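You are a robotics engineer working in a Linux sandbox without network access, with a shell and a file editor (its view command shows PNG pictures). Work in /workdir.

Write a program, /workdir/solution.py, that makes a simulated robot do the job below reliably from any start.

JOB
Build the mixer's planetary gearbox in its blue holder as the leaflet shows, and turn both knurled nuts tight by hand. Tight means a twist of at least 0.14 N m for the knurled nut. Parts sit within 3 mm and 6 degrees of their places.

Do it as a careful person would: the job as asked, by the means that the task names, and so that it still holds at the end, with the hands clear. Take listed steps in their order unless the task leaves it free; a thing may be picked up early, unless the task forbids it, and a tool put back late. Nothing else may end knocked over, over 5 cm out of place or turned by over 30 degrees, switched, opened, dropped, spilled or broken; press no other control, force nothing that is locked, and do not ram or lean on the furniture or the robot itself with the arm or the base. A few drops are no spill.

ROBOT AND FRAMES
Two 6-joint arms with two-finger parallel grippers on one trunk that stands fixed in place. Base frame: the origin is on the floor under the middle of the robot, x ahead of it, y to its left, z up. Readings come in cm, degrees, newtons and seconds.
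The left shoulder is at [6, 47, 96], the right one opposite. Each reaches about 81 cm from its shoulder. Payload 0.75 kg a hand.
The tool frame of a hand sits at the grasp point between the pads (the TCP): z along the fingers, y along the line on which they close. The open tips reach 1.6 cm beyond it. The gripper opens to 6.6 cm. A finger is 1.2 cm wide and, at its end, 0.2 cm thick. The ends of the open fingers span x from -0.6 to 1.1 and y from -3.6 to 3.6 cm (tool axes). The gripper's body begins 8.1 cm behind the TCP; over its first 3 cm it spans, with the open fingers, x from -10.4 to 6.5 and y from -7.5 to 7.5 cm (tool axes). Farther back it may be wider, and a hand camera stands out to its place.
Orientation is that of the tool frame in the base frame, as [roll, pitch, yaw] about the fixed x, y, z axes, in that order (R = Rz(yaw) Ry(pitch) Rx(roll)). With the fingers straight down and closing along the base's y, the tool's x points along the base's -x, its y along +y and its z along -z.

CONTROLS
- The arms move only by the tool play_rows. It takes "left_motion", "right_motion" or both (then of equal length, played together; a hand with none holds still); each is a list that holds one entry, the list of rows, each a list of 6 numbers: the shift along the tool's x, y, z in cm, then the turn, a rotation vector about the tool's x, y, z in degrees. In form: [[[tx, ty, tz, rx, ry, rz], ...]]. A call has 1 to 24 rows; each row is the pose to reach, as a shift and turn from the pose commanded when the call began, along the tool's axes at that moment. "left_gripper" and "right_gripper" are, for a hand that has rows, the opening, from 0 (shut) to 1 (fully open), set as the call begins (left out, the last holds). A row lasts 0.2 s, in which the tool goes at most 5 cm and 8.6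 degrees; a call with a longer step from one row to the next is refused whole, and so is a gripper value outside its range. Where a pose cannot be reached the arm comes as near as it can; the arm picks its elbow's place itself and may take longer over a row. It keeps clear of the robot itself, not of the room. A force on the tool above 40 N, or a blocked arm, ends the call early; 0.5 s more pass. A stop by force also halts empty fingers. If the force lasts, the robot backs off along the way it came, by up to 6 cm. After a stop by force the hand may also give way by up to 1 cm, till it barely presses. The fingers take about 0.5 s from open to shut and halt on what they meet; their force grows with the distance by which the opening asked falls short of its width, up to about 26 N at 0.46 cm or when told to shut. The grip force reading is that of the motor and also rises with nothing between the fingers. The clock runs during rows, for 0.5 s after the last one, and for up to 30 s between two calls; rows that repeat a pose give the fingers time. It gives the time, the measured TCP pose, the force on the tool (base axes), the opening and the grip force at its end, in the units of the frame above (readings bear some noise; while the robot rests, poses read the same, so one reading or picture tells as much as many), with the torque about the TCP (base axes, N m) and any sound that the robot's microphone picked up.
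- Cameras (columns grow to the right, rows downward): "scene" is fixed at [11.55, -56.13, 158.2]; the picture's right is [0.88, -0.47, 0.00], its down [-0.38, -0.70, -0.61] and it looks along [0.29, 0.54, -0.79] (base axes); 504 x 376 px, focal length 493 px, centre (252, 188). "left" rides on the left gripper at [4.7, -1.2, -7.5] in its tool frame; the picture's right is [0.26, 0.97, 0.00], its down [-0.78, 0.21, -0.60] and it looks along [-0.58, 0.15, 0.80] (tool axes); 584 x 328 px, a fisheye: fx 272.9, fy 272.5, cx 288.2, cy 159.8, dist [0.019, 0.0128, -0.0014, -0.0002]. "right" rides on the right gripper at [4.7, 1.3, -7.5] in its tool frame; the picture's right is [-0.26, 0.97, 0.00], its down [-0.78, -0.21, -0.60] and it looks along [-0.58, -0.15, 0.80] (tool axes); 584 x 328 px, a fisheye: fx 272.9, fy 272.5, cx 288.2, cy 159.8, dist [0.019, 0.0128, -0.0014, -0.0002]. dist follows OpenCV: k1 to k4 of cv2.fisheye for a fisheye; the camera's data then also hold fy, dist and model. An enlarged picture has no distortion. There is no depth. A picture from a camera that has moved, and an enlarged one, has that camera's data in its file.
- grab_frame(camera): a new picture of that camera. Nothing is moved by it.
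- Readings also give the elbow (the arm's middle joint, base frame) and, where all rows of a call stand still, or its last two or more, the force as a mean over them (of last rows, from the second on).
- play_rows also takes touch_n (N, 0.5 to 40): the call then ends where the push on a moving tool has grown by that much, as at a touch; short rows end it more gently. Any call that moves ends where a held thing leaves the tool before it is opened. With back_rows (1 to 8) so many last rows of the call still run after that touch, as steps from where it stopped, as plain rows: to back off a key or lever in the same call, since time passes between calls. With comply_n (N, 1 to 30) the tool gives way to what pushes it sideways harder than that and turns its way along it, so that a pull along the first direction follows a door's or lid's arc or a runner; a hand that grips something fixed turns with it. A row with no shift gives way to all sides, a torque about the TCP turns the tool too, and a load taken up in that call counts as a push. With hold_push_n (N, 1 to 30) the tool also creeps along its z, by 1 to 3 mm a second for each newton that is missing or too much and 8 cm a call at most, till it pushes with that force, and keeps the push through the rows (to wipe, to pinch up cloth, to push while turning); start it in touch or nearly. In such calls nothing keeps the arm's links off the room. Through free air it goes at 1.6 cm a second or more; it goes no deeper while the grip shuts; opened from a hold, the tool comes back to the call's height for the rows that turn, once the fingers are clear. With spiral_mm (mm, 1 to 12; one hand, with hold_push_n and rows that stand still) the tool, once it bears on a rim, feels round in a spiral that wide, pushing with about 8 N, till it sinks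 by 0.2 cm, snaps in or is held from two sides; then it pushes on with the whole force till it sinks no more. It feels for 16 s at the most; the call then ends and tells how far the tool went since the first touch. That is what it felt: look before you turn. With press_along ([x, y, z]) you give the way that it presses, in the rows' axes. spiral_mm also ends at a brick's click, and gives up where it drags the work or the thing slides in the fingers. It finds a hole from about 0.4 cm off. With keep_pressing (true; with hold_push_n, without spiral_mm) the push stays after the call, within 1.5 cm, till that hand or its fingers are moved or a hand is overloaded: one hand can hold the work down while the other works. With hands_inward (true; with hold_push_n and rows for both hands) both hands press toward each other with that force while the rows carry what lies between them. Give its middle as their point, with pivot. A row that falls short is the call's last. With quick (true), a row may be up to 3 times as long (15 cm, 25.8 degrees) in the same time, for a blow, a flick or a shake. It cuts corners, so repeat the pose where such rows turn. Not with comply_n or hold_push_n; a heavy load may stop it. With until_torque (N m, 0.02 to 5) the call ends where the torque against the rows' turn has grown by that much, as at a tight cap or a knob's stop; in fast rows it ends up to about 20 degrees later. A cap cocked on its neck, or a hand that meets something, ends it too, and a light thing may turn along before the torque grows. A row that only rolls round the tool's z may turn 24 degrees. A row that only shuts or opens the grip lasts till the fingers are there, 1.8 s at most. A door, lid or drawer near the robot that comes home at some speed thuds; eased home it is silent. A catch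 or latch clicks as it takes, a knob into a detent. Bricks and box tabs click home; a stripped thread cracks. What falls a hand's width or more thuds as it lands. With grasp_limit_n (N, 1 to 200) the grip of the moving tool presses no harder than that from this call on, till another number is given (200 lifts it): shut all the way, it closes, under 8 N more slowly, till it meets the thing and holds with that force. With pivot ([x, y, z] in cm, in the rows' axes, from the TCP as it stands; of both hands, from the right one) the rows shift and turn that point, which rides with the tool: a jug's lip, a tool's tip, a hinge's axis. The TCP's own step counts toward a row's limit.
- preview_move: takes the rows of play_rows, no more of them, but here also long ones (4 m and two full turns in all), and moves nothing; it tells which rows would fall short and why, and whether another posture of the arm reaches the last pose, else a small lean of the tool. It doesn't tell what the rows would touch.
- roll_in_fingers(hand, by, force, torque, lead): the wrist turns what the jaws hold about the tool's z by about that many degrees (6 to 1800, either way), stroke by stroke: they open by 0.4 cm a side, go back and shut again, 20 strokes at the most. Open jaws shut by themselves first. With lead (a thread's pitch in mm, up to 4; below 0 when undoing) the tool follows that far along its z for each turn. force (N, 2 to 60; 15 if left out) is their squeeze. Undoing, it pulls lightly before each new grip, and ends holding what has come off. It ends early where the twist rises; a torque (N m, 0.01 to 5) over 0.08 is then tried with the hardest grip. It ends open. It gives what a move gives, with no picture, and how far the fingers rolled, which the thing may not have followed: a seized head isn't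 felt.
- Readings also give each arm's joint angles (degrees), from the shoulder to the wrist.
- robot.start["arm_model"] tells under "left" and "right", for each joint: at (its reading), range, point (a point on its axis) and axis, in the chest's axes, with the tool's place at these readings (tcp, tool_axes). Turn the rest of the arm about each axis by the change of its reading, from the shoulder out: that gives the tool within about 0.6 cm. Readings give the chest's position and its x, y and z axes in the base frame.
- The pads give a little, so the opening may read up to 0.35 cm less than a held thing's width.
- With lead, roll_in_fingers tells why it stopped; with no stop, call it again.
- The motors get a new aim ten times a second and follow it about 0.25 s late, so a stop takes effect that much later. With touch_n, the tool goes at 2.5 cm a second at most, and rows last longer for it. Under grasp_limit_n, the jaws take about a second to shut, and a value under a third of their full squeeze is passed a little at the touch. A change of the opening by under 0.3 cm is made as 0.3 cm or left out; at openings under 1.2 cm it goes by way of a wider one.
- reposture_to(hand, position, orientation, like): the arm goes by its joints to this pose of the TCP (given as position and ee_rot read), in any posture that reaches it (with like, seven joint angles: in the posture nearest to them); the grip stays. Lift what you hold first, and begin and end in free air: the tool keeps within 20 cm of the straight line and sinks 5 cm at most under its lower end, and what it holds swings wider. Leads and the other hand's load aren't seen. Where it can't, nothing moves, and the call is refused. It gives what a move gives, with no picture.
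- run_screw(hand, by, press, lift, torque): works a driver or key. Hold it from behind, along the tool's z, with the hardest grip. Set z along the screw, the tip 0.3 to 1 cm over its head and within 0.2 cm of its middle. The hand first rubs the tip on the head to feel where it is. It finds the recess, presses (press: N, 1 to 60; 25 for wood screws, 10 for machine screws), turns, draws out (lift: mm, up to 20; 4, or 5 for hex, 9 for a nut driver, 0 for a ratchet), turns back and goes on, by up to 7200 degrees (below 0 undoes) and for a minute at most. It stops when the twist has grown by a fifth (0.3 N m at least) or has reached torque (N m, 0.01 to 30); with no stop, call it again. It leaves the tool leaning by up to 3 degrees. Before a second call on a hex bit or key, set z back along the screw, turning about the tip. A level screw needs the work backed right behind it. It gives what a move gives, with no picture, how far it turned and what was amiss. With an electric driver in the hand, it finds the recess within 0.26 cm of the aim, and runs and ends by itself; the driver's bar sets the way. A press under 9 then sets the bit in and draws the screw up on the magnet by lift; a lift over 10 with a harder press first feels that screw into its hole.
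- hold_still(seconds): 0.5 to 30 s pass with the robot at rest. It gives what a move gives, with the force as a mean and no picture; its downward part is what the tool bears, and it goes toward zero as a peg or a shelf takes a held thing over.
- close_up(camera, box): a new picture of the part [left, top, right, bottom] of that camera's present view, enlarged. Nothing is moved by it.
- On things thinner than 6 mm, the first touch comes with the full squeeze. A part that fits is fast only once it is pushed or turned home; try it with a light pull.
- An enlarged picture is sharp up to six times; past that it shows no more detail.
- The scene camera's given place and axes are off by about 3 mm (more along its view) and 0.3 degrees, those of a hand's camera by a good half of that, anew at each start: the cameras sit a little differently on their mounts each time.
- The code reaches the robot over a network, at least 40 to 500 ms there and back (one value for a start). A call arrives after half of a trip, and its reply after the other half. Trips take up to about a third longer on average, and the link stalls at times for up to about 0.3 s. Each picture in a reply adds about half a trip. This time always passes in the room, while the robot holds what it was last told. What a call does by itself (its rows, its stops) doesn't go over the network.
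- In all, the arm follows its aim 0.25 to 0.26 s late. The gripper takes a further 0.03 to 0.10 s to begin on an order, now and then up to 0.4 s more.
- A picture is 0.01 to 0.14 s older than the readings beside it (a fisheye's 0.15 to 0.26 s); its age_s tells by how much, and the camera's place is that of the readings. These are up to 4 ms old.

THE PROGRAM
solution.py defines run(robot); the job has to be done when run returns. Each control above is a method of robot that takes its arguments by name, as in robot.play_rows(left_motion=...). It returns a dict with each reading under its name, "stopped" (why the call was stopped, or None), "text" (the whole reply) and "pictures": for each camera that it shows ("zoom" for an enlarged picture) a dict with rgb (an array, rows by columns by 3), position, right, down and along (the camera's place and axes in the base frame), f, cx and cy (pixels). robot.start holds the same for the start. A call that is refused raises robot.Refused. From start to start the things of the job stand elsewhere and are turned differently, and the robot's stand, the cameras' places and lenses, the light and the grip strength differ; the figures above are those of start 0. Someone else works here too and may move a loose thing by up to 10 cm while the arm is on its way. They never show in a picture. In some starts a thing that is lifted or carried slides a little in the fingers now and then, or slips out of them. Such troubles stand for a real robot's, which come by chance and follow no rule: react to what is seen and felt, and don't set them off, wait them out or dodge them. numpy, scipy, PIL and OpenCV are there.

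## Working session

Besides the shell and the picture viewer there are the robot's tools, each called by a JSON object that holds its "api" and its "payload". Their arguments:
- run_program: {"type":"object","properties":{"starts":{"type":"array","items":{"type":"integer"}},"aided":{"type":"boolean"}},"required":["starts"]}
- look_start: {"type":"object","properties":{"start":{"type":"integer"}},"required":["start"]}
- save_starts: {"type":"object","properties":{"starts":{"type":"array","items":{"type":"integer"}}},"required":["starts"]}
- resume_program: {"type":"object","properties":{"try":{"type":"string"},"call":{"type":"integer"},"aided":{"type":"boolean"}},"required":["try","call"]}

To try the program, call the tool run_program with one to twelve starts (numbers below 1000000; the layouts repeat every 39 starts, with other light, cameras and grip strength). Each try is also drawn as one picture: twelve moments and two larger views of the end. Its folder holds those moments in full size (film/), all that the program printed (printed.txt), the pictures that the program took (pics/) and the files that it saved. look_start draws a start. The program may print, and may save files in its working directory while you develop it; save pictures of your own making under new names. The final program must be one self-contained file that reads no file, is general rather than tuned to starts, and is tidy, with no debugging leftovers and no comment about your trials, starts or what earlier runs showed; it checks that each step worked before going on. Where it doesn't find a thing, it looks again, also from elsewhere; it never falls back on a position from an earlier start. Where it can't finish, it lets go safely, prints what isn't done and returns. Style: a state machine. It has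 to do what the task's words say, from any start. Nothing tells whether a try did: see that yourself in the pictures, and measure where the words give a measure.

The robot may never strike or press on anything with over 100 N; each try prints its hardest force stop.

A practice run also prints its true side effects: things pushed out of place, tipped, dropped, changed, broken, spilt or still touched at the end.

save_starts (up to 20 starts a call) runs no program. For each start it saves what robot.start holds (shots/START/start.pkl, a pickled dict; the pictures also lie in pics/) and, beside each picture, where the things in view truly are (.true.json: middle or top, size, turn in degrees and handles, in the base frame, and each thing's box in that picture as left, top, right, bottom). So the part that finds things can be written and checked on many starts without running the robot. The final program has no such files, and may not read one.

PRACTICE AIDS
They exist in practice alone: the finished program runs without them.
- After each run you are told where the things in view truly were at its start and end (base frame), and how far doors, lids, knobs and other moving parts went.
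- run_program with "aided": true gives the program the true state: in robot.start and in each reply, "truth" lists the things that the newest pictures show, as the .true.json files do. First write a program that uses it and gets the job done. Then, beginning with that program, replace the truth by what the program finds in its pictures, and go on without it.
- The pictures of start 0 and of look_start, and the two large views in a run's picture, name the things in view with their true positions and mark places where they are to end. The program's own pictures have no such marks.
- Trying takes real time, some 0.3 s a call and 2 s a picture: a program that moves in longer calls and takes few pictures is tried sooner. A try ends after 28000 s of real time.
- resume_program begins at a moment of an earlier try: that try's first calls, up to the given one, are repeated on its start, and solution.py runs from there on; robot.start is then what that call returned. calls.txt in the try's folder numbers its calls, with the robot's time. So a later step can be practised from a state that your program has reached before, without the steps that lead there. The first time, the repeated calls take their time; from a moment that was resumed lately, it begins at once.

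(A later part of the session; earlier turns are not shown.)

```bash
cd /workdir; ls; wc -l src/*; cat mk; cat src/a_geom.py src/b_shape.py src/c_view.py
```

```text
__pycache__
dev
mk
pics
runs
sheet
shots
solution.py
src
start0
tile.py
v
   118 src/a_geom.py
   138 src/b_shape.py
   254 src/c_view.py
   191 src/d_parts.py
   272 src/e_arm.py
   356 src/f_world.py
   148 src/g_see.py
   135 src/g_sort.py
   625 src/h_job.py
  2237 total
#!/bin/sh
# mk [dev modules]   (R=run:call resumes from that checkpoint)
cd /workdir; (for f in src/*.py; do cat $f; printf '\n\n'; done; for f in "$@"; do cat dev/$f.py; done
if [ -n "$R" ]; then python3 - <<P
import glob,base64
r,c='$R'.split(':'); f=glob.glob('runs/%s*/state_%04d.pkl'%(r,int(c)))[0]
print('RESUME=%r'%base64.b64encode(open(f,'rb').read()))
P
fi) > solution.py; python3 -m py_compile solution.py
import collections
import contextlib
import enum
import functools
import itertools
import math
from dataclasses import dataclass, field

import cv2
import numpy as np
from scipy import ndimage
from scipy.optimize import least_squares, nnls
from scipy.spatial import ConvexHull
from scipy.spatial.transform import Rotation

# ----------------------------------------------------------------------------------------------
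# Frames. Lengths are in cm, angles in degrees, poses are 4 x 4 matrices.
# ----------------------------------------------------------------------------------------------

RAD = np.pi / 180
BENCH = 74.0
UP = np.array([0.0, 0.0, 1.0])


def turn(vector):
    return cv2.Rodrigues(np.asarray(vector, float) * RAD)[0]


def turn_of(matrix):
    return Rotation.from_matrix(matrix).as_rotvec(degrees=True)


def about_y(angle):
    cos, sin = math.cos(angle * RAD), math.sin(angle * RAD)
    return np.array([[cos, 0, sin], [0, 1, 0], [-sin, 0, cos]])


def about_z(angle):
    cos, sin = math.cos(angle * RAD), math.sin(angle * RAD)
    return np.array([[cos, -sin, 0], [sin, cos, 0], [0, 0, 1]])


def pose(position=(0, 0, 0), rotation=None, yaw=0.0):
    result = np.eye(4)
    result[:3, :3] = about_z(yaw) if rotation is None else rotation
    result[:3, 3] = position
    return result


def inverse(frame):
    return pose(-frame[:3, :3].T @ frame[:3, 3], frame[:3, :3].T)


def carry(frame, points):
    return np.asarray(points, float) @ frame[:3, :3].T + frame[:3, 3]


def nudge(step, pivot):
    """The motion that turns by step[3:] about the pivot and shifts by step[:3]."""
    rotation = turn(step[3:])
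    return pose(pivot - rotation @ pivot + step[:3], rotation)


def shifted(frame, shift):
    return pose(frame[:3, 3] + shift, frame[:3, :3])


def gap(target, frame):
    """Shift and turn, in base axes, that lead from a frame to the target."""
    return np.r_[target[:3, 3] - frame[:3, 3], turn_of(target[:3, :3] @ frame[:3, :3].T)]


def between(start, end, share):
    step = gap(end, start) * share
    return pose(start[:3, 3] + step[:3], turn(step[3:]) @ start[:3, :3])


def yaw_of(frame):
    return np.arctan2(frame[1, 0] - frame[0, 1], frame[0, 0] + frame[1, 1]) / RAD


def tilt_of(frame):
    return np.arccos(np.clip(frame[2, 2], -1, 1)) / RAD


def tipped(frame):
    return tilt_of(frame) > 25


def tilted_to(frame, tilt, pivot):
    """The frame with another tilt in the same direction."""
    axis = unit(np.cross(UP, frame[:3, 2]))
    return nudge(np.r_[0, 0, 0, axis * (tilt - tilt_of(frame))], pivot) @ frame


def unspun(frame):
    """The frame spun about its z till its y is level, or for an upright one, along the base's."""
    axis = frame[:3, 2]
    side = unit(np.cross(UP, axis) if tipped(frame) else np.cross(axis, (1, 0, 0)))
    return pose(frame[:3, 3], np.stack([np.cross(side, axis), side, axis], 1))


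def wrap(angle, period=360.0):
    return (angle + period / 2) % period - period / 2


def heading(angle):
    return np.stack([np.cos(angle * RAD), np.sin(angle * RAD), np.zeros_like(angle)], -1)


def length(vector):
    return np.linalg.norm(vector, axis=-1)


def unit(vector):
    return vector / (length(vector)[..., None] + 1e-12)


# ----------------------------------------------------------------------------------------------
# Shapes: edges to look for, and solids that hide them or stand in the way.
# ----------------------------------------------------------------------------------------------


class Shape:
    def __init__(self, spacing=0.12):
        self.spacing = spacing
        self.points = np.zeros((0, 3))
        self.tangents = np.zeros((0, 3))
        self.barrels = []
        self.tubes = []
        self.hulls = []
        self.corners = []

    def add(self, points, tangents):
        self.points = np.vstack([self.points, points])
        self.tangents = np.vstack([self.tangents, np.broadcast_to(tangents, np.shape(points))])
        return self

    def line(self, start, end):
        start, end = np.array(start, float), np.array(end, float)
        count = max(1, round(length(end - start) / self.spacing))
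        along = (np.arange(count)[:, None] + 0.5) / count
        return self.add(start + along * (end - start), unit(end - start))

    def outline(self, corners, z):
        for start, end in zip(corners, np.roll(corners, 1, axis=0)):
            self.line([*start[:2], z], [*end[:2], z])
        return self

    def circle(self, radius, z, at=(0, 0), angles=None):
        if angles is None:
            count = max(12, round(2 * np.pi * radius / self.spacing))
            angles = (np.arange(count) + 0.5) * 360 / count
        return self.add(heading(angles) * radius + [*at, z], heading(angles + 90))

    def barrel(self, radius, low, high, at=(0, 0)):
        """The two sides of an upright cylinder, wherever it is seen from."""
        count = max(2, round((high - low) / self.spacing))
        heights = low + (np.arange(count) + 0.5) / count * (high - low)
        self.barrels.append((np.array([*at, 0.0]), radius, heights))
        return self

    def tube(self, radius, low, high, bore=0.0, at=(0, 0)):
        self.tubes.append((*at, radius, bore, low, high))
        return self

    def drum(self, radius, low, high, bore=0.0):
        self.tube(radius, low, high, bore).barrel(radius, low, high)
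        return self.circle(radius, low).circle(radius, high)

    def pin(self, radius, low, high, at=(0, 0)):
        """An upright rod with a chamfered end."""
        self.tube(radius, low, high - 0.1, at=at).barrel(radius, low, high - 0.1, at)
        return self.circle(radius - 0.09, high, at).circle(radius, high - 0.1, at)

    def teeth(self, count, tip, root, z):
        for angle in np.arange(count) * 360 / count:
            out, side = heading(angle), heading(angle + 90)
            self.add([out * tip + UP * z], side)
            for way in (-0.065, 0.065):
                self.add([out * (tip + root) / 2 + side * way + UP * z],
                         unit(out * (tip - root) - side * way))
        return self

    def hull(self, corners):
        self.corners.append(np.asarray(corners, float))
        self.hulls.append(np.unique(ConvexHull(corners).equations.round(6), axis=0))
        return self

    def box(self, xs, ys, zs):
        return self.hull(np.array(list(itertools.product(xs, ys, zs)), float))

    def skin(self):
        """Points spread over its solids."""
        points = []
        for x, y, radius, bore, low, high in self.tubes:
            for out in np.arange(radius, bore, -0.5):
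                count = int(out * 16) + 4
                rim = heading(np.arange(count) * 360 / count) * out + (x, y, 0)
                levels = np.linspace(high, low, int((high - low) / 0.4) + 2)
                points += [rim + UP * z for z in levels[:None if out == radius else 1]]
        for corners in self.corners:
            for start, end in itertools.combinations(corners, 2):
                points.append(np.linspace(start, end, int(length(end - start) / 0.5) + 2))
        return np.unique(np.vstack(points).round(3), axis=0)

    def edges(self, eye):
        """Edge points and their directions, for an eye given in the shape's frame."""
        points, tangents = [self.points], [self.tangents]
        for centre, radius, heights in self.barrels:
            towards = eye[:2] - centre[:2]
            if length(towards) > radius + 0.5:
                middle = np.arctan2(towards[1], towards[0]) / RAD
                half = np.arccos(radius / length(towards)) / RAD
                for side in (middle - half, middle + half):
                    points.append(centre + heading(side) * radius + heights[:, None] * UP)
                    tangents.append(np.tile(UP, (len(heights), 1)))
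        return np.vstack(points), np.vstack(tangents)

    def hides(self, points, eye, grow):
        """Which points, in the shape's frame, lie behind its solids grown by so much."""
        rays = eye - points
        rays[np.abs(rays) < 1e-9] = 1e-9
        hidden = np.zeros(len(points), bool)
        for x, y, radius, bore, low, high in self.tubes:
            ends = (np.array([[low - grow], [high + grow]]) - points[:, 2]) / rays[:, 2]
            first, last = np.maximum(ends.min(0), 0), np.minimum(ends.max(0), 1)
            start, slope = points[:, :2] - (x, y), rays[:, :2]
            nearest = np.clip(-(start * slope).sum(1) / (slope ** 2).sum(1), first, last)
            least, at_first, at_last = (
                length(start + slope * t[:, None]) for t in (nearest, first, last))
            hidden |= ((first < last) & (least < radius + grow)
                       & (np.maximum(at_first, at_last) > bore - grow * (bore > 0)))
        for planes in self.hulls:
            rate = rays @ planes[:, :3].T + 1e-12
            cross = (grow - planes[:, 3] - points @ planes[:, :3].T) / rate
            first = np.where(rate < 0, cross, 0).max(1, initial=0)
            last = np.where(rate > 0, cross, 1).min(1, initial=1)
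            hidden |= first < last
        return hidden

    def distance(self, points):
        """About how far points, in the shape's frame, are from its solids."""
        nearest = np.full(len(points), 99.0)
        for x, y, radius, bore, low, high in self.tubes:
            out = length(points[:, :2] - (x, y))
            across = np.maximum(out - radius, bore - out) if bore else out - radius
            upright = np.maximum(low - points[:, 2], points[:, 2] - high)
            outside = np.hypot(np.maximum(across, 0), np.maximum(upright, 0))
            nearest = np.minimum(nearest, outside + np.minimum(np.maximum(across, upright), 0))
        for planes in self.hulls:
            nearest = np.minimum(nearest, (points @ planes[:, :3].T + planes[:, 3]).max(1))
        return nearest


# ----------------------------------------------------------------------------------------------
# Pictures, and fitting shapes to their edges.
# ----------------------------------------------------------------------------------------------


def camera_frame(picture):
    axes = np.stack([picture["right"], picture["down"], picture["along"]], 1)
    return pose(picture["position"], Rotation.from_matrix(axes).as_matrix())


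class View:
    """A picture with its lens and the camera's best known pose."""

    def __init__(self, picture, frame=None):
        self.rgb = np.asarray(picture["rgb"])
        self.frame = camera_frame(picture) if frame is None else frame
        self.focal = np.array([picture["f"], picture.get("fy", picture["f"])])
        self.centre = np.array([picture["cx"], picture["cy"]]) - 0.5
        self.fisheye = picture["dist"] if picture.get("model") == "fisheye" else None
        self.size = np.array(self.rgb.shape[1::-1])
        self.blockers = []
        self.grains = {}
        self.smooth = cv2.GaussianBlur(self.rgb.astype(np.float32), (0, 0), 0.8)

    @property
    def eye(self):
        return self.frame[:3, 3]

    def tint(self):
        """How much redder and bluer than the green bench each pixel is, and how much lighter."""
        red, green, blue = np.moveaxis(np.log(self.smooth + 8), 2, 0)
        tint = np.stack([red - green, blue - green, green], -1)
        greenish = (tint[..., 0] < -0.07) & (np.abs(tint[..., 1] + 0.19) < 0.12) & (green > 4.2)
        return tint - (np.median(tint[greenish], 0) if greenish.any() else (-0.17, -0.19, 5.1))

    def colours(self):
        redder, bluer, lighter = np.moveaxis(self.tint, 2, 0)
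        blurred = cv2.GaussianBlur(lighter, (0, 0), 1)
        plain = np.hypot(*np.gradient(blurred)) < 0.04
        return {"green": (np.hypot(redder, bluer) < 0.1) & plain,
                "blue": (bluer > 0.15) & (bluer > redder + 0.1),
                "red": (redder > 0.55) & (bluer > -0.1),
                "bronze": (redder > 0.2) & (bluer < -0.12),
                "black": lighter < -0.5}

    def colours_of(self, shape, frame, others=()):
        """The colours that a body may have, going by its pixels."""
        pixels = self.grid[0][self.covered_by(shape, frame)]
        level = carry(frame, shape.skin.mean(0))[2]
        x, y = pixels[self.sees(self.on_level(pixels, level), others)].T
        if not len(x):
            return []
        lighter = self.tint[y, x, 2]
        glaring = (lighter > 0.2) & ~self.colours["bronze"][y, x]
        for colour, least in (("red", 0.08 * len(x)), ("bronze", 0.25 * (~glaring).sum() + 3),
                              ("blue", 0.5 * len(x) - 1)):
            if self.colours[colour][y, x].sum() > least:
                return [colour]
        return ["black"] * bool(np.median(lighter) < -0.45) + ["steel"] * bool(np.median(lighter) > -0.8)

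    def grid(self):
        """Pixels spread over the picture, and the places on the bench's level that they show."""
        step = 1 if self.fisheye is not None else 2
        pixels = np.stack(np.meshgrid(*(np.arange(0, size, step) for size in self.size)), -1)
        return pixels, self.on_level(pixels, BENCH)

    def covered_by(self, shape, frame, grow=0.0):
        """Which pixels of the grid show this body."""
        pixels, places = self.grid
        outline = self.project(carry(frame, shape.skin))
        margin = 2 + 1.5 * grow * self.scale(frame[:3, 3])
        near = ((pixels > outline.min(0) - margin) & (pixels < outline.max(0) + margin)).all(-1)
        back, beyond = inverse(frame), 2 * places[near] - self.eye
        near[near] = shape.hides(carry(back, beyond), carry(back, self.eye), grow)
        return near

    def project(self, points):
        local = (np.asarray(points, float) - self.eye) @ self.frame[:3, :3]
        if self.fisheye is None:
            return local[..., :2] / np.maximum(local[..., 2:], 1e-3) * self.focal + self.centre
        out = length(local[..., :2])[..., None] + 1e-9
        angle = np.arctan2(out, local[..., 2:])
        bent = angle * np.polyval([*self.fisheye[::-1], 1], angle ** 2)
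        return local[..., :2] / out * bent * self.focal + self.centre

    def rays(self, pixels):
        flat = (np.asarray(pixels, float) - self.centre) / self.focal
        if self.fisheye is not None:
            bent = angle = length(flat)[..., None] + 1e-9
            for _ in range(6):
                angle = bent / np.polyval([*self.fisheye[::-1], 1], angle ** 2)
            flat = flat / bent * np.tan(np.minimum(angle, 1.5))
        return unit(np.concatenate([flat, np.ones_like(flat[..., :1])], -1)) @ self.frame[:3, :3].T

    def on_level(self, pixels, z):
        rays = self.rays(pixels)
        return self.eye + rays * ((z - self.eye[2]) / np.minimum(rays[..., 2:], -1e-3))

    def inside(self, pixels, margin=0):
        return ((pixels >= margin) & (pixels <= self.size - 1 - margin)).all(-1)

    def scale(self, point):
        """Pixels to the cm at a point."""
        across = unit(np.cross(point - self.eye, self.frame[:3, 1]))
        return length(self.project(point + 0.1 * across) - self.project(point)) * 10

    def box_round(self, point, radius):
        """The square of the picture that shows what lies round a point."""
        half = np.clip(radius * self.scale(point), self.size[0] / 12, self.size[1] / 2)
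        middle = np.clip(self.project(point), half, self.size - half)
        return [*(middle - half).tolist(), *(middle + half).tolist()]

    def sample(self, pixels, image=None):
        pixels = np.asarray(pixels, np.float32)
        return cv2.remap(self.smooth if image is None else image, pixels[..., 0], pixels[..., 1],
                         cv2.INTER_LINEAR, borderMode=cv2.BORDER_REPLICATE)

    def sees(self, points, others=()):
        """Which points are in the picture and behind nothing."""
        seen = self.inside(self.project(points), 3)
        for shape, frame, grow in [*others, *self.blockers]:
            back = inverse(frame)
            seen[seen] = ~shape.hides(carry(back, points[seen]), carry(back, self.eye), grow)
        return seen

    def edges(self, bodies, others=()):
        """Points of the bodies' visible edges, their pixels, and the edges' normals there."""
        points, tangents = [], []
        for shape, frame in bodies:
            local, along = shape.edges(carry(inverse(frame), self.eye))
            points.append(carry(frame, local))
            tangents.append(along @ frame[:3, :3].T)
        points, tangents = np.vstack(points), np.vstack(tangents)
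        seen = self.sees(points, [(*body, -0.012) for body in bodies] + list(others))
        seen &= np.abs((unit(points - self.eye) * tangents).sum(1)) < 0.97
        points, tangents = points[seen], tangents[seen]
        pixels = self.project(points)
        along = unit(self.project(points + 0.01 * tangents) - pixels)
        return points, pixels, along[:, ::-1] * (1, -1)

    def steps_across(self, pixels, normals, reach):
        """Where the colour steps along each normal within so many pixels, and how clearly."""
        offsets = np.arange(-reach - 2.0, reach + 2.5)
        sideways = normals[:, ::-1] * (1, -1)
        middle = pixels[:, None] + normals[:, None] * offsets[:, None]
        left, centre, right = (self.sample(middle + k * sideways[:, None]) for k in (-1.5, 0, 1.5))
        profile = (left + centre + right) / 3
        slope = length(profile[:, 2:] - profile[:, :-2]) / 2
        drift = length(right - left)[:, 2:-2] / 3
        before, here, after = slope[:, :-2], slope[:, 1:-1], slope[:, 2:]
        peak = (here > before) & (here >= after) & self.inside(middle[:, 2:-2], 2)
        place = offsets[2:-2] + 0.5 * (before - after) / np.minimum(before - 2 * here + after, -1e-6)
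        clarity = here ** 2 / (here ** 2 + 25 + 4 * drift ** 2)
        return np.where(peak, place, 0), np.where(peak, clarity, 0)

    def grain_of(self, shrink):
        """The direction of the edges, as a doubled angle, in the picture made smaller."""
        if shrink not in self.grains:
            small = cv2.resize(cv2.GaussianBlur(self.smooth, (0, 0), 0.6 * shrink), None,
                               fx=1 / shrink, fy=1 / shrink, interpolation=cv2.INTER_LINEAR)
            across, down = (cv2.Sobel(small, cv2.CV_32F, 1 - k, k) / 8 for k in (0, 1))
            xx, yy, xy = (across ** 2).sum(2), (down ** 2).sum(2), (across * down).sum(2)
            self.grains[shrink] = np.stack([xx - yy, 2 * xy]) / (xx + yy + 20)
        return self.grains[shrink]

    def best_shift(self, bodies, reach, others=(), grain=0.06):
        """The shift in pixels, within reach (cm), that lays the bodies' edges on the picture's."""
        points, pixels, normals = self.edges(bodies, others)
        if len(points) < 8:
            return np.zeros(2), 0.0
        scale = self.scale(points.mean(0))
        shrink = max(1.0, round(2 * grain * scale) / 2)
        span = int(np.ceil(reach * scale / shrink))
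        grain = self.grain_of(shrink)
        cells = np.round((pixels + 0.5) / shrink + 0.5).astype(int)
        cells = np.clip(cells, 0, np.array(grain.shape[:0:-1]) + 1)
        grain = np.pad(grain, ((0, 0), (span + 1, span + 1), (span + 1, span + 1)))
        doubled = np.stack([normals[:, 0] ** 2 - normals[:, 1] ** 2, 2 * normals.prod(1)], 1)
        score = np.zeros((2 * span + 1,) * 2, np.float32)
        for (x, y), (a, b) in zip(cells, doubled.astype(np.float32)):
            window = grain[:, y:y + 2 * span + 1, x:x + 2 * span + 1]
            score += a * window[0] + b * window[1]
        y, x = np.unravel_index(score.argmax(), score.shape)
        return (np.array([x, y]) - span) * shrink, float(score.max() / len(cells))


@dataclass
class Fit:
    motion: np.ndarray
    spread: np.ndarray
    match: float
    count: int


def spread_of(shift, angle):
    """Covariance of a pose from its standard deviations of shift and of turn."""
    return np.diag(np.r_[np.broadcast_to(shift, 3), np.broadcast_to(angle, 3)] ** 2 + 1e-10)


def pixel_rates(view, points, pivot):
    """How the points' pixels follow a nudge about the pivot."""
    pixels = view.project(points)
    by_shift = np.stack([view.project(points + 0.01 * axis) - pixels for axis in np.eye(3)], 2) * 100
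    by_turn = np.cross((points - pivot)[:, None], by_shift) * RAD
    return np.concatenate([by_shift, by_turn], 2)


def fit(views, bodies, pivot, spread, others=(), search=0.0, reach=0.2, grain=0.06):
    """Move the bodies as one, within the given spread, till their edges lie on the pictures'."""
    stiffness = np.linalg.inv(spread)
    step = np.zeros(6)

    def moved():
        return [(shape, nudge(step, pivot) @ frame) for shape, frame in bodies]

    if search:
        shift, _ = views[0].best_shift(bodies, search, others, grain)
        points = views[0].edges(bodies, others)[0]
        if len(points):
            rates = pixel_rates(views[0], points, pivot).reshape(-1, 6)
            weight = 10 / len(points)
            step = np.linalg.solve(weight * rates.T @ rates + stiffness,
                                   weight * rates.T @ np.tile(shift, len(points)))
    information, matches = stiffness, np.zeros(0)
    for width in (reach, reach / 2, reach / 4):
        found = []
        for view in views:
            points, pixels, normals = view.edges(moved(), others)
            if len(points) >= 6:
                window = max(3, int(round(width * view.scale(points.mean(0)))))
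                rates = np.einsum("nk,nkj->nj", normals, pixel_rates(view, points, pivot + step[:3]))
                found.append((rates, window, *view.steps_across(pixels, normals, window)))
        change = np.zeros(6)
        for share in (0.5, 0.5, 0.35, 0.35, 0.25, 0.25, 0.2):
            information, pull, matches = stiffness.copy(), -stiffness @ (step + change), [np.zeros(0)]
            for rates, window, places, clarity in found:
                blur = max(0.8, share * window)
                misses = places - (rates @ change)[:, None]
                likely = clarity * np.exp(-0.5 * (misses / blur) ** 2)
                likely /= likely.sum(1, keepdims=True) + 0.2
                trust = 1 / (4 * blur ** 2)
                information += trust * (rates.T * likely.sum(1)) @ rates
                pull += trust * rates.T @ (likely * misses).sum(1)
                matches.append((clarity * (np.abs(misses) < 1.5)).max(1))
            change += np.linalg.solve(information, pull)
            matches = np.concatenate(matches)
        step = np.r_[step[:3] + change[:3], turn_of(turn(change[3:]) @ turn(step[3:]))]
    match = float(matches.mean()) if len(matches) else 0.0
    return Fit(nudge(step, pivot), np.linalg.inv(information), match, len(matches))
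```

```bash
cd /workdir; cat src/d_parts.py src/e_arm.py
```

```text
# ----------------------------------------------------------------------------------------------
# The holder and the parts. Each frame lies on the axis, at the bottom; ears lie along its y.
# ----------------------------------------------------------------------------------------------


def rectangle(x, y):
    return np.array([[x, y], [-x, y], [-x, -y], [x, -y]])


def holder_shape():
    shape = Shape(0.2).box((-4.2, 4.2), (-5.5, 5.5), (0, 0.6)).outline(rectangle(4.17, 5.46), 0.58)
    shape.outline(rectangle(2.65, 3.1), 3.6).outline(rectangle(2.65, 3.1), 0.6)
    shape.outline(rectangle(0.5, 2.8) - (3.45, 0), 0.65).circle(1.0, 2.36)
    for side in (-1, 1):
        shape.box((side * 1.9, side * 2.65), (-3.1, 3.1), (0, 3.6))
        shape.box((-2.65, 2.65), (side * 2.35, side * 3.1), (0, 3.6))
        shape.line((side * 1.9, -3.1, 3.6), (side * 1.9, 3.1, 3.6))
        shape.line((-1.7, side * 2.35, 3.6), (1.7, side * 2.35, 3.6))
    for corner, bolt in zip(rectangle(2.65, 3.1), rectangle(3.4, 4.7)):
        shape.line((*corner, 0.6), (*corner, 3.6))
        shape.outline(heading(np.arange(6) * 60.0)[:, :2] * 0.425 + bolt, 0.9)
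        shape.tube(0.37, 0, 0.9, at=bolt)
    return shape


def add_ears(shape, low, high, holes=True):
    for side, at in zip((-1, 1), STUDS):
        angles = np.arange(-135.0, 136, 15) + 90 * side
        shape.tube(0.62, low, high, 0.28 * holes, at).barrel(0.62, low, high, at)
        shape.circle(0.62, low, at, angles).circle(0.62, high, at, angles)
        shape.box((-0.35, 0.35), (side * 2.7, side * 3.1), (low, high))
        if holes:
            shape.circle(0.37, high, at)
    return shape


def housing_shape():
    shape = add_ears(Shape().drum(2.8, 1.4, 2.6, 1.62), 1.4, 2.6, holes=False)
    shape.tube(1.7, 0, 1.7, 0.82).circle(1.705, 2.6).circle(1.62, 1.7).circle(0.82, 1.7)
    for at in STUDS:
        shape.pin(0.245, 2.6, 7.52, at)
    return shape


def ring_shape(height):
    return add_ears(Shape().drum(2.8, 0, height, 2.35), 0, height)


def cover_shape():
    shape = add_ears(Shape().drum(2.8, 0, 0.7, 0.55), 0, 0.7).drum(1.47, 0.7, 1.58, 1.12)
    return shape.circle(1.2, 1.58).circle(0.55, 0.88)


def carrier_shape(pins, low, high, top, foot):
    shape = Shape(0.1).drum(2.15, low, high - 0.045).circle(2.105, high)
    shape.tube(foot, 0, low).barrel(foot, 0.1, low)
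    for at in pin_places(pins):
        shape.pin(0.29, high, top, at)
    return shape.circle(foot - 0.03, 0.1)


def pin_places(count):
    return heading(np.arange(count) * 360 / count)[:, :2] * 1.5


def bearing_shape(radius, height, bore, seal):
    shape = Shape(0.08).drum(radius, 0, height - 0.04, bore).circle(bore, height - 0.04)
    for edge in (bore + 0.045, *seal, radius - 0.043):
        shape.circle(edge, height)
    return shape


def planet_shape(height):
    shape = Shape(0.06).tube(0.85, 0, height, 0.3).teeth(18, 0.96, 0.78, height)
    shape.circle(0.38, height).circle(0.31, height - 0.07).barrel(0.97, 0, height)
    return shape.circle(0.97, 0, angles=np.arange(18) * 20.0)


def pinion_shape():
    shape = Shape(0.08).tube(0.55, 0, 1.0).teeth(12, 0.68, 0.48, 1.0).barrel(0.66, 0, 1.0)
    return shape.circle(0.66, 0, angles=np.arange(12) * 30.0).pin(0.39, 1.0, 3.8)


def nut_shape():
    ridges = np.arange(30) * 12.0
    shape = Shape(0.05).tube(0.89, 1.8, 1.9, 0.33).tube(0.94, 1.0, 1.81, 0.27).barrel(1.015, 1.0, 1.82)
    for (radius, half, z), way in itertools.product(((0.922, 0.034, 1.9), (0.977, 0.047, 1.83)), (-1, 1)):
        out, side = heading(ridges), heading(ridges + 90) * way
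        shape.add(out * radius + side * half + UP * z, unit(out - 1.1 * side))
    shape.circle(1.015, 1.0, angles=ridges).circle(0.325, 1.9).circle(0.279, 1.84)
    return shape.tube(0.6, 0, 1.0).barrel(0.6, 0, 1.0).circle(0.6, 0)


def block_shape():
    corners = rectangle(2.28, 9.6)
    shape = Shape(0.25).box((-2.28, 2.28), (-9.6, 9.6), (0, 2.72)).outline(corners, 0).outline(corners, 2.72)
    return shape.circle(0.95, 2.72, (0, -6.5)).circle(0.95, 2.72, (0, 6.5))


@dataclass(eq=False)
class Kind:
    name: str
    shape: Shape
    colour: str
    height: float
    width: float  # between the fingers
    grip: float  # how low the fingertips come, above its bottom
    period: float  # the turn after which it looks the same, 0 for any
    eared: bool = False
    reversible: bool = False
    lying: tuple = ()  # the tilts at which it rests when it has tipped over

    @property
    def size(self):
        return max(self.height, self.width + 2.5 * self.eared)

    @property
    def phases(self):
        """Turns to try, so that one of them lays its teeth about right."""
        return np.arange(3) * self.period / 3 if 0 < self.period <= 30 else [0]

    def middle(self, frame):
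        return carry(frame, UP * self.height / 2)

    def heights(self, frame):
        """How high its lowest and its highest point lie."""
        return np.sort(carry(frame, self.shape.skin)[:, 2])[[0, -1]]


STUDS = np.array([[0, -3.42], [0, 3.42]])
HOLDER = holder_shape()
HOUSING = Kind("housing", housing_shape(), "steel", 7.5, 5.6, 1.6, 180, eared=True)
LARGE_BEARING = Kind("large bearing", bearing_shape(1.6, 0.9, 0.753, (0.957, 1.425)), "red",
                     0.9, 3.2, 0.45, 0, reversible=True)
OUTPUT_CARRIER = Kind("output carrier", carrier_shape(4, 4.31, 4.85, 6.0, 0.73), "steel",
                      6.0, 4.3, 4.0, 90, lying=(71,))
STEEL_PLANET = Kind("steel planet", planet_shape(1.2), "steel",
                    1.2, 1.8, 0.55, 20, reversible=True, lying=(90,))
TALL_RING = Kind("tall black ring gear", ring_shape(2.0), "black",
                 2.0, 5.6, 0.7, 180, eared=True, reversible=True)
BLACK_CARRIER = Kind("black planet carrier", carrier_shape(3, 1.36, 1.77, 2.6, 0.66), "black",
                     2.6, 4.3, 1.25, 120, lying=(42,))
BRONZE_PLANET = Kind("bronze planet", planet_shape(0.9), "bronze",
                     0.9, 1.8, 0.3, 20, reversible=True, lying=(90,))
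SHORT_RING = Kind("short bronze ring gear", ring_shape(1.4), "bronze",
                  1.4, 5.6, 0.3, 180, eared=True, reversible=True)
PINION = Kind("motor pinion", pinion_shape(), "steel", 3.8, 0.78, 2.8, 30, lying=(95,))
COVER = Kind("end cover", cover_shape(), "steel", 1.58, 5.6, 0.15, 180, eared=True)
SMALL_BEARING = Kind("small bearing", bearing_shape(1.1, 0.7, 0.4, (0.58, 0.985)), "red",
                     0.7, 2.2, 0.2, 0, reversible=True)
NUT = Kind("knurled nut", nut_shape(), "bronze", 1.9, 2.0, 1.0, 12, lying=(90, 68))
BLOCK = Kind("wooden block", block_shape(), "bronze", 2.72, 19.2, 0, 180)
PARTS = [HOUSING, LARGE_BEARING, OUTPUT_CARRIER, STEEL_PLANET, TALL_RING, BLACK_CARRIER,
         BRONZE_PLANET, SHORT_RING, PINION, COVER, SMALL_BEARING, NUT]


# ----------------------------------------------------------------------------------------------
# The gripper, in the tool's frame.
# ----------------------------------------------------------------------------------------------

FULL_OPENING = 6.6
PINCH = np.array([0.41, 0, 1.15])
FINGER = [(1.6, -0.09, 0.91, 0, 0.18), (-1, -1.04, 1.42, 0.26, 1.35),
          (-4.5, -2.8, 2.0, 0.48, 2.9), (-8.1, -3.2, 2.9, 0.6, 3.6)]


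@functools.lru_cache(maxsize=None)
def fingers(opening):
    """Both fingers, from their sections: height, least and most x, inner and outer y."""
    shape = Shape(0.08)
    for side in (-1, 1):
        sections = [np.array([(x, side * (opening / 2 + y), z) for x, y in
                              ((back, inner), (front, inner), (front, outer), (back, outer))])
                    for z, back, front, inner, outer in FINGER]
        for lower, upper in itertools.pairwise(sections):
            shape.hull(np.vstack([lower, upper]))
        tip, above = sections[:2]
        shape.line(tip[0], tip[1]).line(tip[1], tip[2]).line(tip[0], above[0]).line(tip[2], above[2])
    return shape


def palm_shape():
    shape = Shape().box((-3.6, 3.6), (-7.5, 7.5), (-12, -8.1)).box((2, 6.7), (-3.6, 3.6), (-12, -6.9))
    shape.hull([(x, y, z) for y in (-2.4, 2.4)
                for x, z in ((-3, -8.1), (-10.5, -9.4), (-12, -12), (-9, -15), (-3, -15))])
    return shape.box((-4, 4), (-4, 4), (-24, -12))


PALM = palm_shape()
TIP_CORNERS = np.array([(x, 0, FINGER[0][0]) for x in FINGER[0][1:3]])
HAND_CORNERS = np.vstack([PINCH, *PALM.corners])
# ----------------------------------------------------------------------------------------------
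# The arms.
# ----------------------------------------------------------------------------------------------

JOINTS = [0, 1, 3, 4, 5, 6]
SHOULDER = 1
PLAY = np.array([0.3, 1.7, 0.3, 0.3, 0.2, 0.4])  # how far a joint's aim turns back before it follows
SIDE_LEAD = 0.8  # how far the aim may lie beside a tool that is held up


class Trouble(Exception):
    """A step did not go as planned."""


class Chain:
    """The angles of an arm's six joints against the pose of its tool."""

    def __init__(self, model, chest):
        at = np.array(model["at"])[JOINTS]
        _, self.shoulder, elbow, _, wrist, _ = np.array(model["point"])[JOINTS] + chest
        self.limits = np.array(model["range"])[JOINTS].T
        self.sense = np.sign(model["axis"][0][2])
        upper = elbow - self.shoulder
        self.upper, self.fore = length(upper), length(wrist - elbow)
        self.hand = length(model["tcp"] + chest - wrist)
        self.crook = math.atan2(upper @ heading(self.sense * at[0]), upper[2]) / RAD - at[1]

    def forward(self, angles):
        swing, shoulder, elbow, twist, bend, roll = angles
        base = about_z(self.sense * swing)
        fore = base @ about_y(shoulder + elbow)
        tool = fore @ about_z(self.sense * twist) @ about_y(bend) @ about_z(self.sense * roll)
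        return pose(self.shoulder + self.upper * base @ about_y(shoulder + self.crook)[:, 2]
                    + self.fore * fore[:, 2] + self.hand * tool[:, 2], tool)

    def backward(self, tool):
        """The angles for a pose, with the elbow up and the wrist bent forward; None if too far."""
        x, y, z = tool[:3, 3] - self.hand * tool[:3, 2] - self.shoulder
        span = math.hypot(x, y, z)
        if not 10 < span < self.upper + self.fore + 2:
            return None
        span = min(span, self.upper + self.fore - 0.2)
        swing = math.atan2(y, x) / RAD
        elbow = math.acos((span ** 2 - self.upper ** 2 - self.fore ** 2) / (2 * self.upper * self.fore))
        shoulder = math.atan2(math.hypot(x, y), z) - math.atan2(
            self.fore * math.sin(elbow), self.upper + self.fore * math.cos(elbow))
        wrist = (about_z(swing) @ about_y((shoulder + elbow) / RAD)).T @ tool[:3, :3]
        return np.array([self.sense * swing, shoulder / RAD - self.crook, elbow / RAD + self.crook,
                         self.sense * math.atan2(wrist[1, 2], wrist[0, 2]) / RAD,
                         math.acos(min(1.0, wrist[2, 2])) / RAD,
                         self.sense * math.atan2(wrist[2, 1], -wrist[2, 0]) / RAD])

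    def nearest(self, tool, angles):
        """The angles for a pose that lies close to the one at the given angles."""
        for _ in range(4):
            rates = self.rates(angles)
            angles = angles + np.linalg.solve(rates.T @ rates + 1e-4 * np.eye(6),
                                              rates.T @ gap(tool, self.forward(angles)))
        return angles

    def rates(self, angles):
        here = self.forward(angles)
        return np.stack([gap(self.forward(angles + step), here) for step in np.eye(6) / 100], 1) * 100


class Arm:
    """One arm. Its motors lag behind their aim and the tool lies off their readings; poses given
    to it and read from it are true ones, as well as the pictures have shown them."""

    def __init__(self, robot, name):
        self.robot, self.name = robot, name
        self.chain = Chain(robot.start["arm_model"][name], np.array(robot.start["chest position"]))
        self.note(robot.start)
        self.aim = self.chain.forward(self.angles)
        self.lens = View(robot.start["pictures"][name])
        self.given_mount = self.mount = inverse(self.aim) @ self.lens.frame
        self.offsets = np.zeros(6)
        self.correction = np.eye(4)
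        self.lag = np.array([-0.1, -1.8, 0.3, 0.0, -0.5, -0.2])
        self.play = PLAY / 2
        self.asked = FULL_OPENING

    def note(self, reply):
        rotation = Rotation.from_euler("xyz", reply[self.name + "_ee_rot"], degrees=True)
        self.angles = self.chain.nearest(pose(reply[self.name + "_position"], rotation.as_matrix()),
                                         np.array(reply[self.name + "_joint angles"])[JOINTS])
        self.opening = reply[self.name + "_opening"]
        self.force = np.array(reply[self.name + "_wrist_force"])
        self.torque = np.array(reply[self.name + "_wrist_torque"])

    @property
    def tool(self):
        return self.tool_at(self.angles)

    def tool_at(self, angles):
        return self.correction @ self.chain.forward(angles + self.offsets)

    def angles_for(self, tool):
        angles = self.chain.backward(inverse(self.correction) @ tool)
        return None if angles is None else angles - self.offsets

    def strain(self, tool):
        """How awkward a pose is for the arm: 0 at ease, 1 or more where it must not be sent."""
        angles = self.angles_for(tool)
        if angles is None:
            return 9.0
        low, high = self.chain.limits
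        room = np.minimum(angles - low, high - angles).min()
        return max(0.0, (12 - room) / 8, (50 - angles[2]) / 24, (30 - angles[4]) / 18,
                   (abs(angles[3]) - 100) / 40)

    def send(self, aims, **options):
        """Send the motors' aim through these poses. Returns why it was stopped, if it was."""
        for first in range(0, len(aims), 24):
            back = inverse(self.aim)
            rows = [[*(back @ aim)[:3, 3].tolist(), *turn_of((back @ aim)[:3, :3]).tolist()]
                    for aim in aims[first:first + 24]]
            reply = self.robot.play_rows(**{self.name + "_motion": [rows]}, **options)
            self.note(reply)
            self.aim = aims[first + len(rows) - 1]
            if reply["stopped"]:
                self.aim = self.chain.forward(self.angles)
                return reply["stopped"]
        return None

    @property
    def lead(self):
        return self.chain.nearest(self.aim, self.angles) - self.angles

    def drive(self, path, **options):
        """Run the joints' aim through these angles."""
        aims = [self.aim]
        for aim in map(self.chain.forward, path):
            start, way = aims[-1], gap(aim, aims[-1])
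            count = int(max(length(way[:3]) / 4.8, length(way[3:]) / 8.3)) + 1
            aims += [between(start, aim, (k + 1) / count) for k in range(count)]
        stopped = self.send(aims[1:], **options)
        if stopped:
            self.play = PLAY / 2
            raise Trouble(stopped)

    def follow(self, path, **options):
        """Run the joints through these angles, leading each by its usual lag in the way it goes."""
        aims, last = [], self.angles
        for angles in path:
            before = self.play
            self.play = np.where(np.abs(angles - last) > 0.015, PLAY * (angles > last), before)
            if abs(self.play - before)[SHOULDER] > 0.6:
                aims.append(last + self.lag + self.play)
            aims.append(angles + self.lag + self.play)
            last = angles
        self.drive(aims, **options)
        self.lag = self.lag + np.clip(last - self.angles, -0.6, 0.6) / 4

    def glide(self, path, pace=1.0, **options):
        """Follow a line of joint angles, easing in and out."""
        path = np.vstack([self.angles, path])
        tools = [self.chain.forward(angles) for angles in path]
        ways = np.array([gap(*pair) for pair in itertools.pairwise(tools)])
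        marks = np.cumsum(np.r_[0, np.maximum(length(ways[:, :3]) / 3, length(ways[:, 3:]) / 7)])
        marks /= pace
        ease = min(marks[-1] / 2, 1.5)
        count = int(marks[-1] + 2 * ease) + 2
        speed = np.minimum(np.arange(count) + 0.7, np.arange(count)[::-1] + 0.3).clip(0, 2 * ease + 0.01)
        times = np.cumsum(speed) / speed.sum() * marks[-1]
        self.follow(np.stack([np.interp(times, marks, joint) for joint in path.T], 1), **options)

    def through(self, tools):
        """Joint angles for these poses."""
        path = [self.angles_for(tool) for tool in tools]
        if any(angles is None for angles in path):
            raise Trouble("out of reach")
        return path

    def line(self, start, end):
        """Joint angles along the straight line between two poses."""
        way = gap(end, start)
        count = int(max(length(way[:3]), length(way[3:]) / 3)) + 1
        return self.through(between(start, end, (k + 1) / count) for k in range(count))

    def slide(self, target, pace=0.6, **options):
        self.glide(self.line(self.tool, target), pace, **options)

    def rise(self, height, pace):
        """Go straight up, at first slowly."""
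        start = self.tool
        self.slide(shifted(start, UP * 1.2), 0.15)
        self.slide(shifted(start, UP * height), pace)

    def miss(self, target, point):
        """Shift of a point of the tool, and turn, that are left to the target."""
        return np.r_[carry(target, point) - carry(self.tool, point), gap(target, self.tool)[3:]]

    def approach(self, miss, point):
        """One fine step. A joint that turns back gets lost in its play, so few of them do."""
        rates = self.chain.rates(self.angles + self.offsets)
        rates[:3] += np.cross(rates[3:].T * RAD, self.tool[:3, :3] @ point).T
        weights = np.array([50, 50, 12, 2, 2, 1])
        gains = np.r_[0.65, 0.65, 0.85, [np.clip(length(miss[3:]) / 3, 0.4, 0.9)] * 3]
        weighted = np.vstack([rates * weights[:, None], 1.5 * np.eye(6)])
        wanted = np.r_[miss * weights * gains, np.zeros(6)]
        ways, choices = np.where(self.play > PLAY / 2, 1, -1), []
        for signs in map(np.array, itertools.product((1, -1), repeat=6)):
            amounts, left = nnls(weighted * signs, wanted)
            bother = (signs != ways) @ [2, 9 * (ways[SHOULDER] > 0), 3, 1, 2, 0.1]
            choices.append((left ** 2 + bother, amounts * signs))
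        change = min(choices, key=lambda choice: choice[0])[1]
        lead = self.lead - 0.6 * PLAY * ways * (change * ways < -0.01)
        sideways = rates[:2] @ lead
        if length(sideways) > SIDE_LEAD:
            lead -= np.linalg.solve(rates, np.r_[sideways - SIDE_LEAD * unit(sideways), np.zeros(4)])
        if change[SHOULDER] > 0.01:
            lead[SHOULDER] = max(self.lead[SHOULDER], self.lag[SHOULDER] + PLAY[SHOULDER] - 0.4)
        elif change[SHOULDER] < -0.01:
            lead[SHOULDER] = min(self.lead[SHOULDER], self.lag[SHOULDER] + 0.3)
        self.play = np.where(np.abs(change) > 0.01, PLAY * (change > 0), self.play)
        self.drive([self.angles + lead + share * change for share in (0.7, 1)])

    def settle(self, target, point=PINCH, within=0.08, under=0.3):
        """Bring a point of the tool to where it lies in the target pose, or at most so far under."""
        for tried in range(24):
            miss, slack = self.miss(target, point), max(1, tried / 8)
            if (length(miss[:2]) < within * slack and -0.1 < miss[2] / slack < under
                    and length(miss[3:]) < 1.2 * slack):
                return
            if tried % 7 == 4 and length(miss[3:]) > 1.5 * slack:  # fine steps mend no tilt
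                self.slide(shifted(target, UP * 0.6), 0.3)
            else:
                self.approach(np.r_[miss[:2], max(miss[2], -0.4), miss[3:]], point)
        raise Trouble("the arm does not get to its place")

    def relax(self):
        """Take the downward push off the tool."""
        lead = self.lead
        lead[SHOULDER] = min(lead[SHOULDER], self.lag[SHOULDER] + PLAY[SHOULDER] - 0.5)
        self.drive([self.angles + lead])

    def grip(self, opening, force=200):
        self.asked = float(np.clip(opening, 0, FULL_OPENING))
        return self.send([self.aim], grasp_limit_n=force,
                         **{self.name + "_gripper": self.asked / FULL_OPENING})

    def holds(self, kind):
        return self.asked == 0 and abs(self.opening + 0.1 - kind.width) < 0.3

    def look(self, point, radius):
        """An enlarged picture of what lies round a point."""
        self.lens.frame = self.tool @ self.mount
        reply = self.robot.close_up(camera=self.name, box=self.lens.box_round(point, radius))
        return self.view_of(reply["pictures"]["zoom"])

    def look_wide(self):
        return self.view_of(self.robot.grab_frame(camera=self.name)["pictures"][self.name])

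    def look_at_fingers(self):
        """A picture of the open fingers, placed in the tool's frame."""
        view = self.look(carry(self.tool, [0.3, 0, 1]), 4.5)
        view.blockers, view.frame = [], self.mount
        return view

    def correct(self, motion, view):
        """Take in that the world appeared in a view as if moved so."""
        back = inverse(motion)
        self.correction = back @ self.correction
        view.frame = back @ view.frame
        view.blockers = [(shape, back @ frame, grow) for shape, frame, grow in view.blockers]

    def view_of(self, picture):
        self.angles = self.chain.nearest(camera_frame(picture) @ inverse(self.given_mount), self.angles)
        view = View(picture, self.tool @ self.mount)
        view.blockers.append((fingers(round(self.opening, 1)), self.tool, 0.06))
        return view
```

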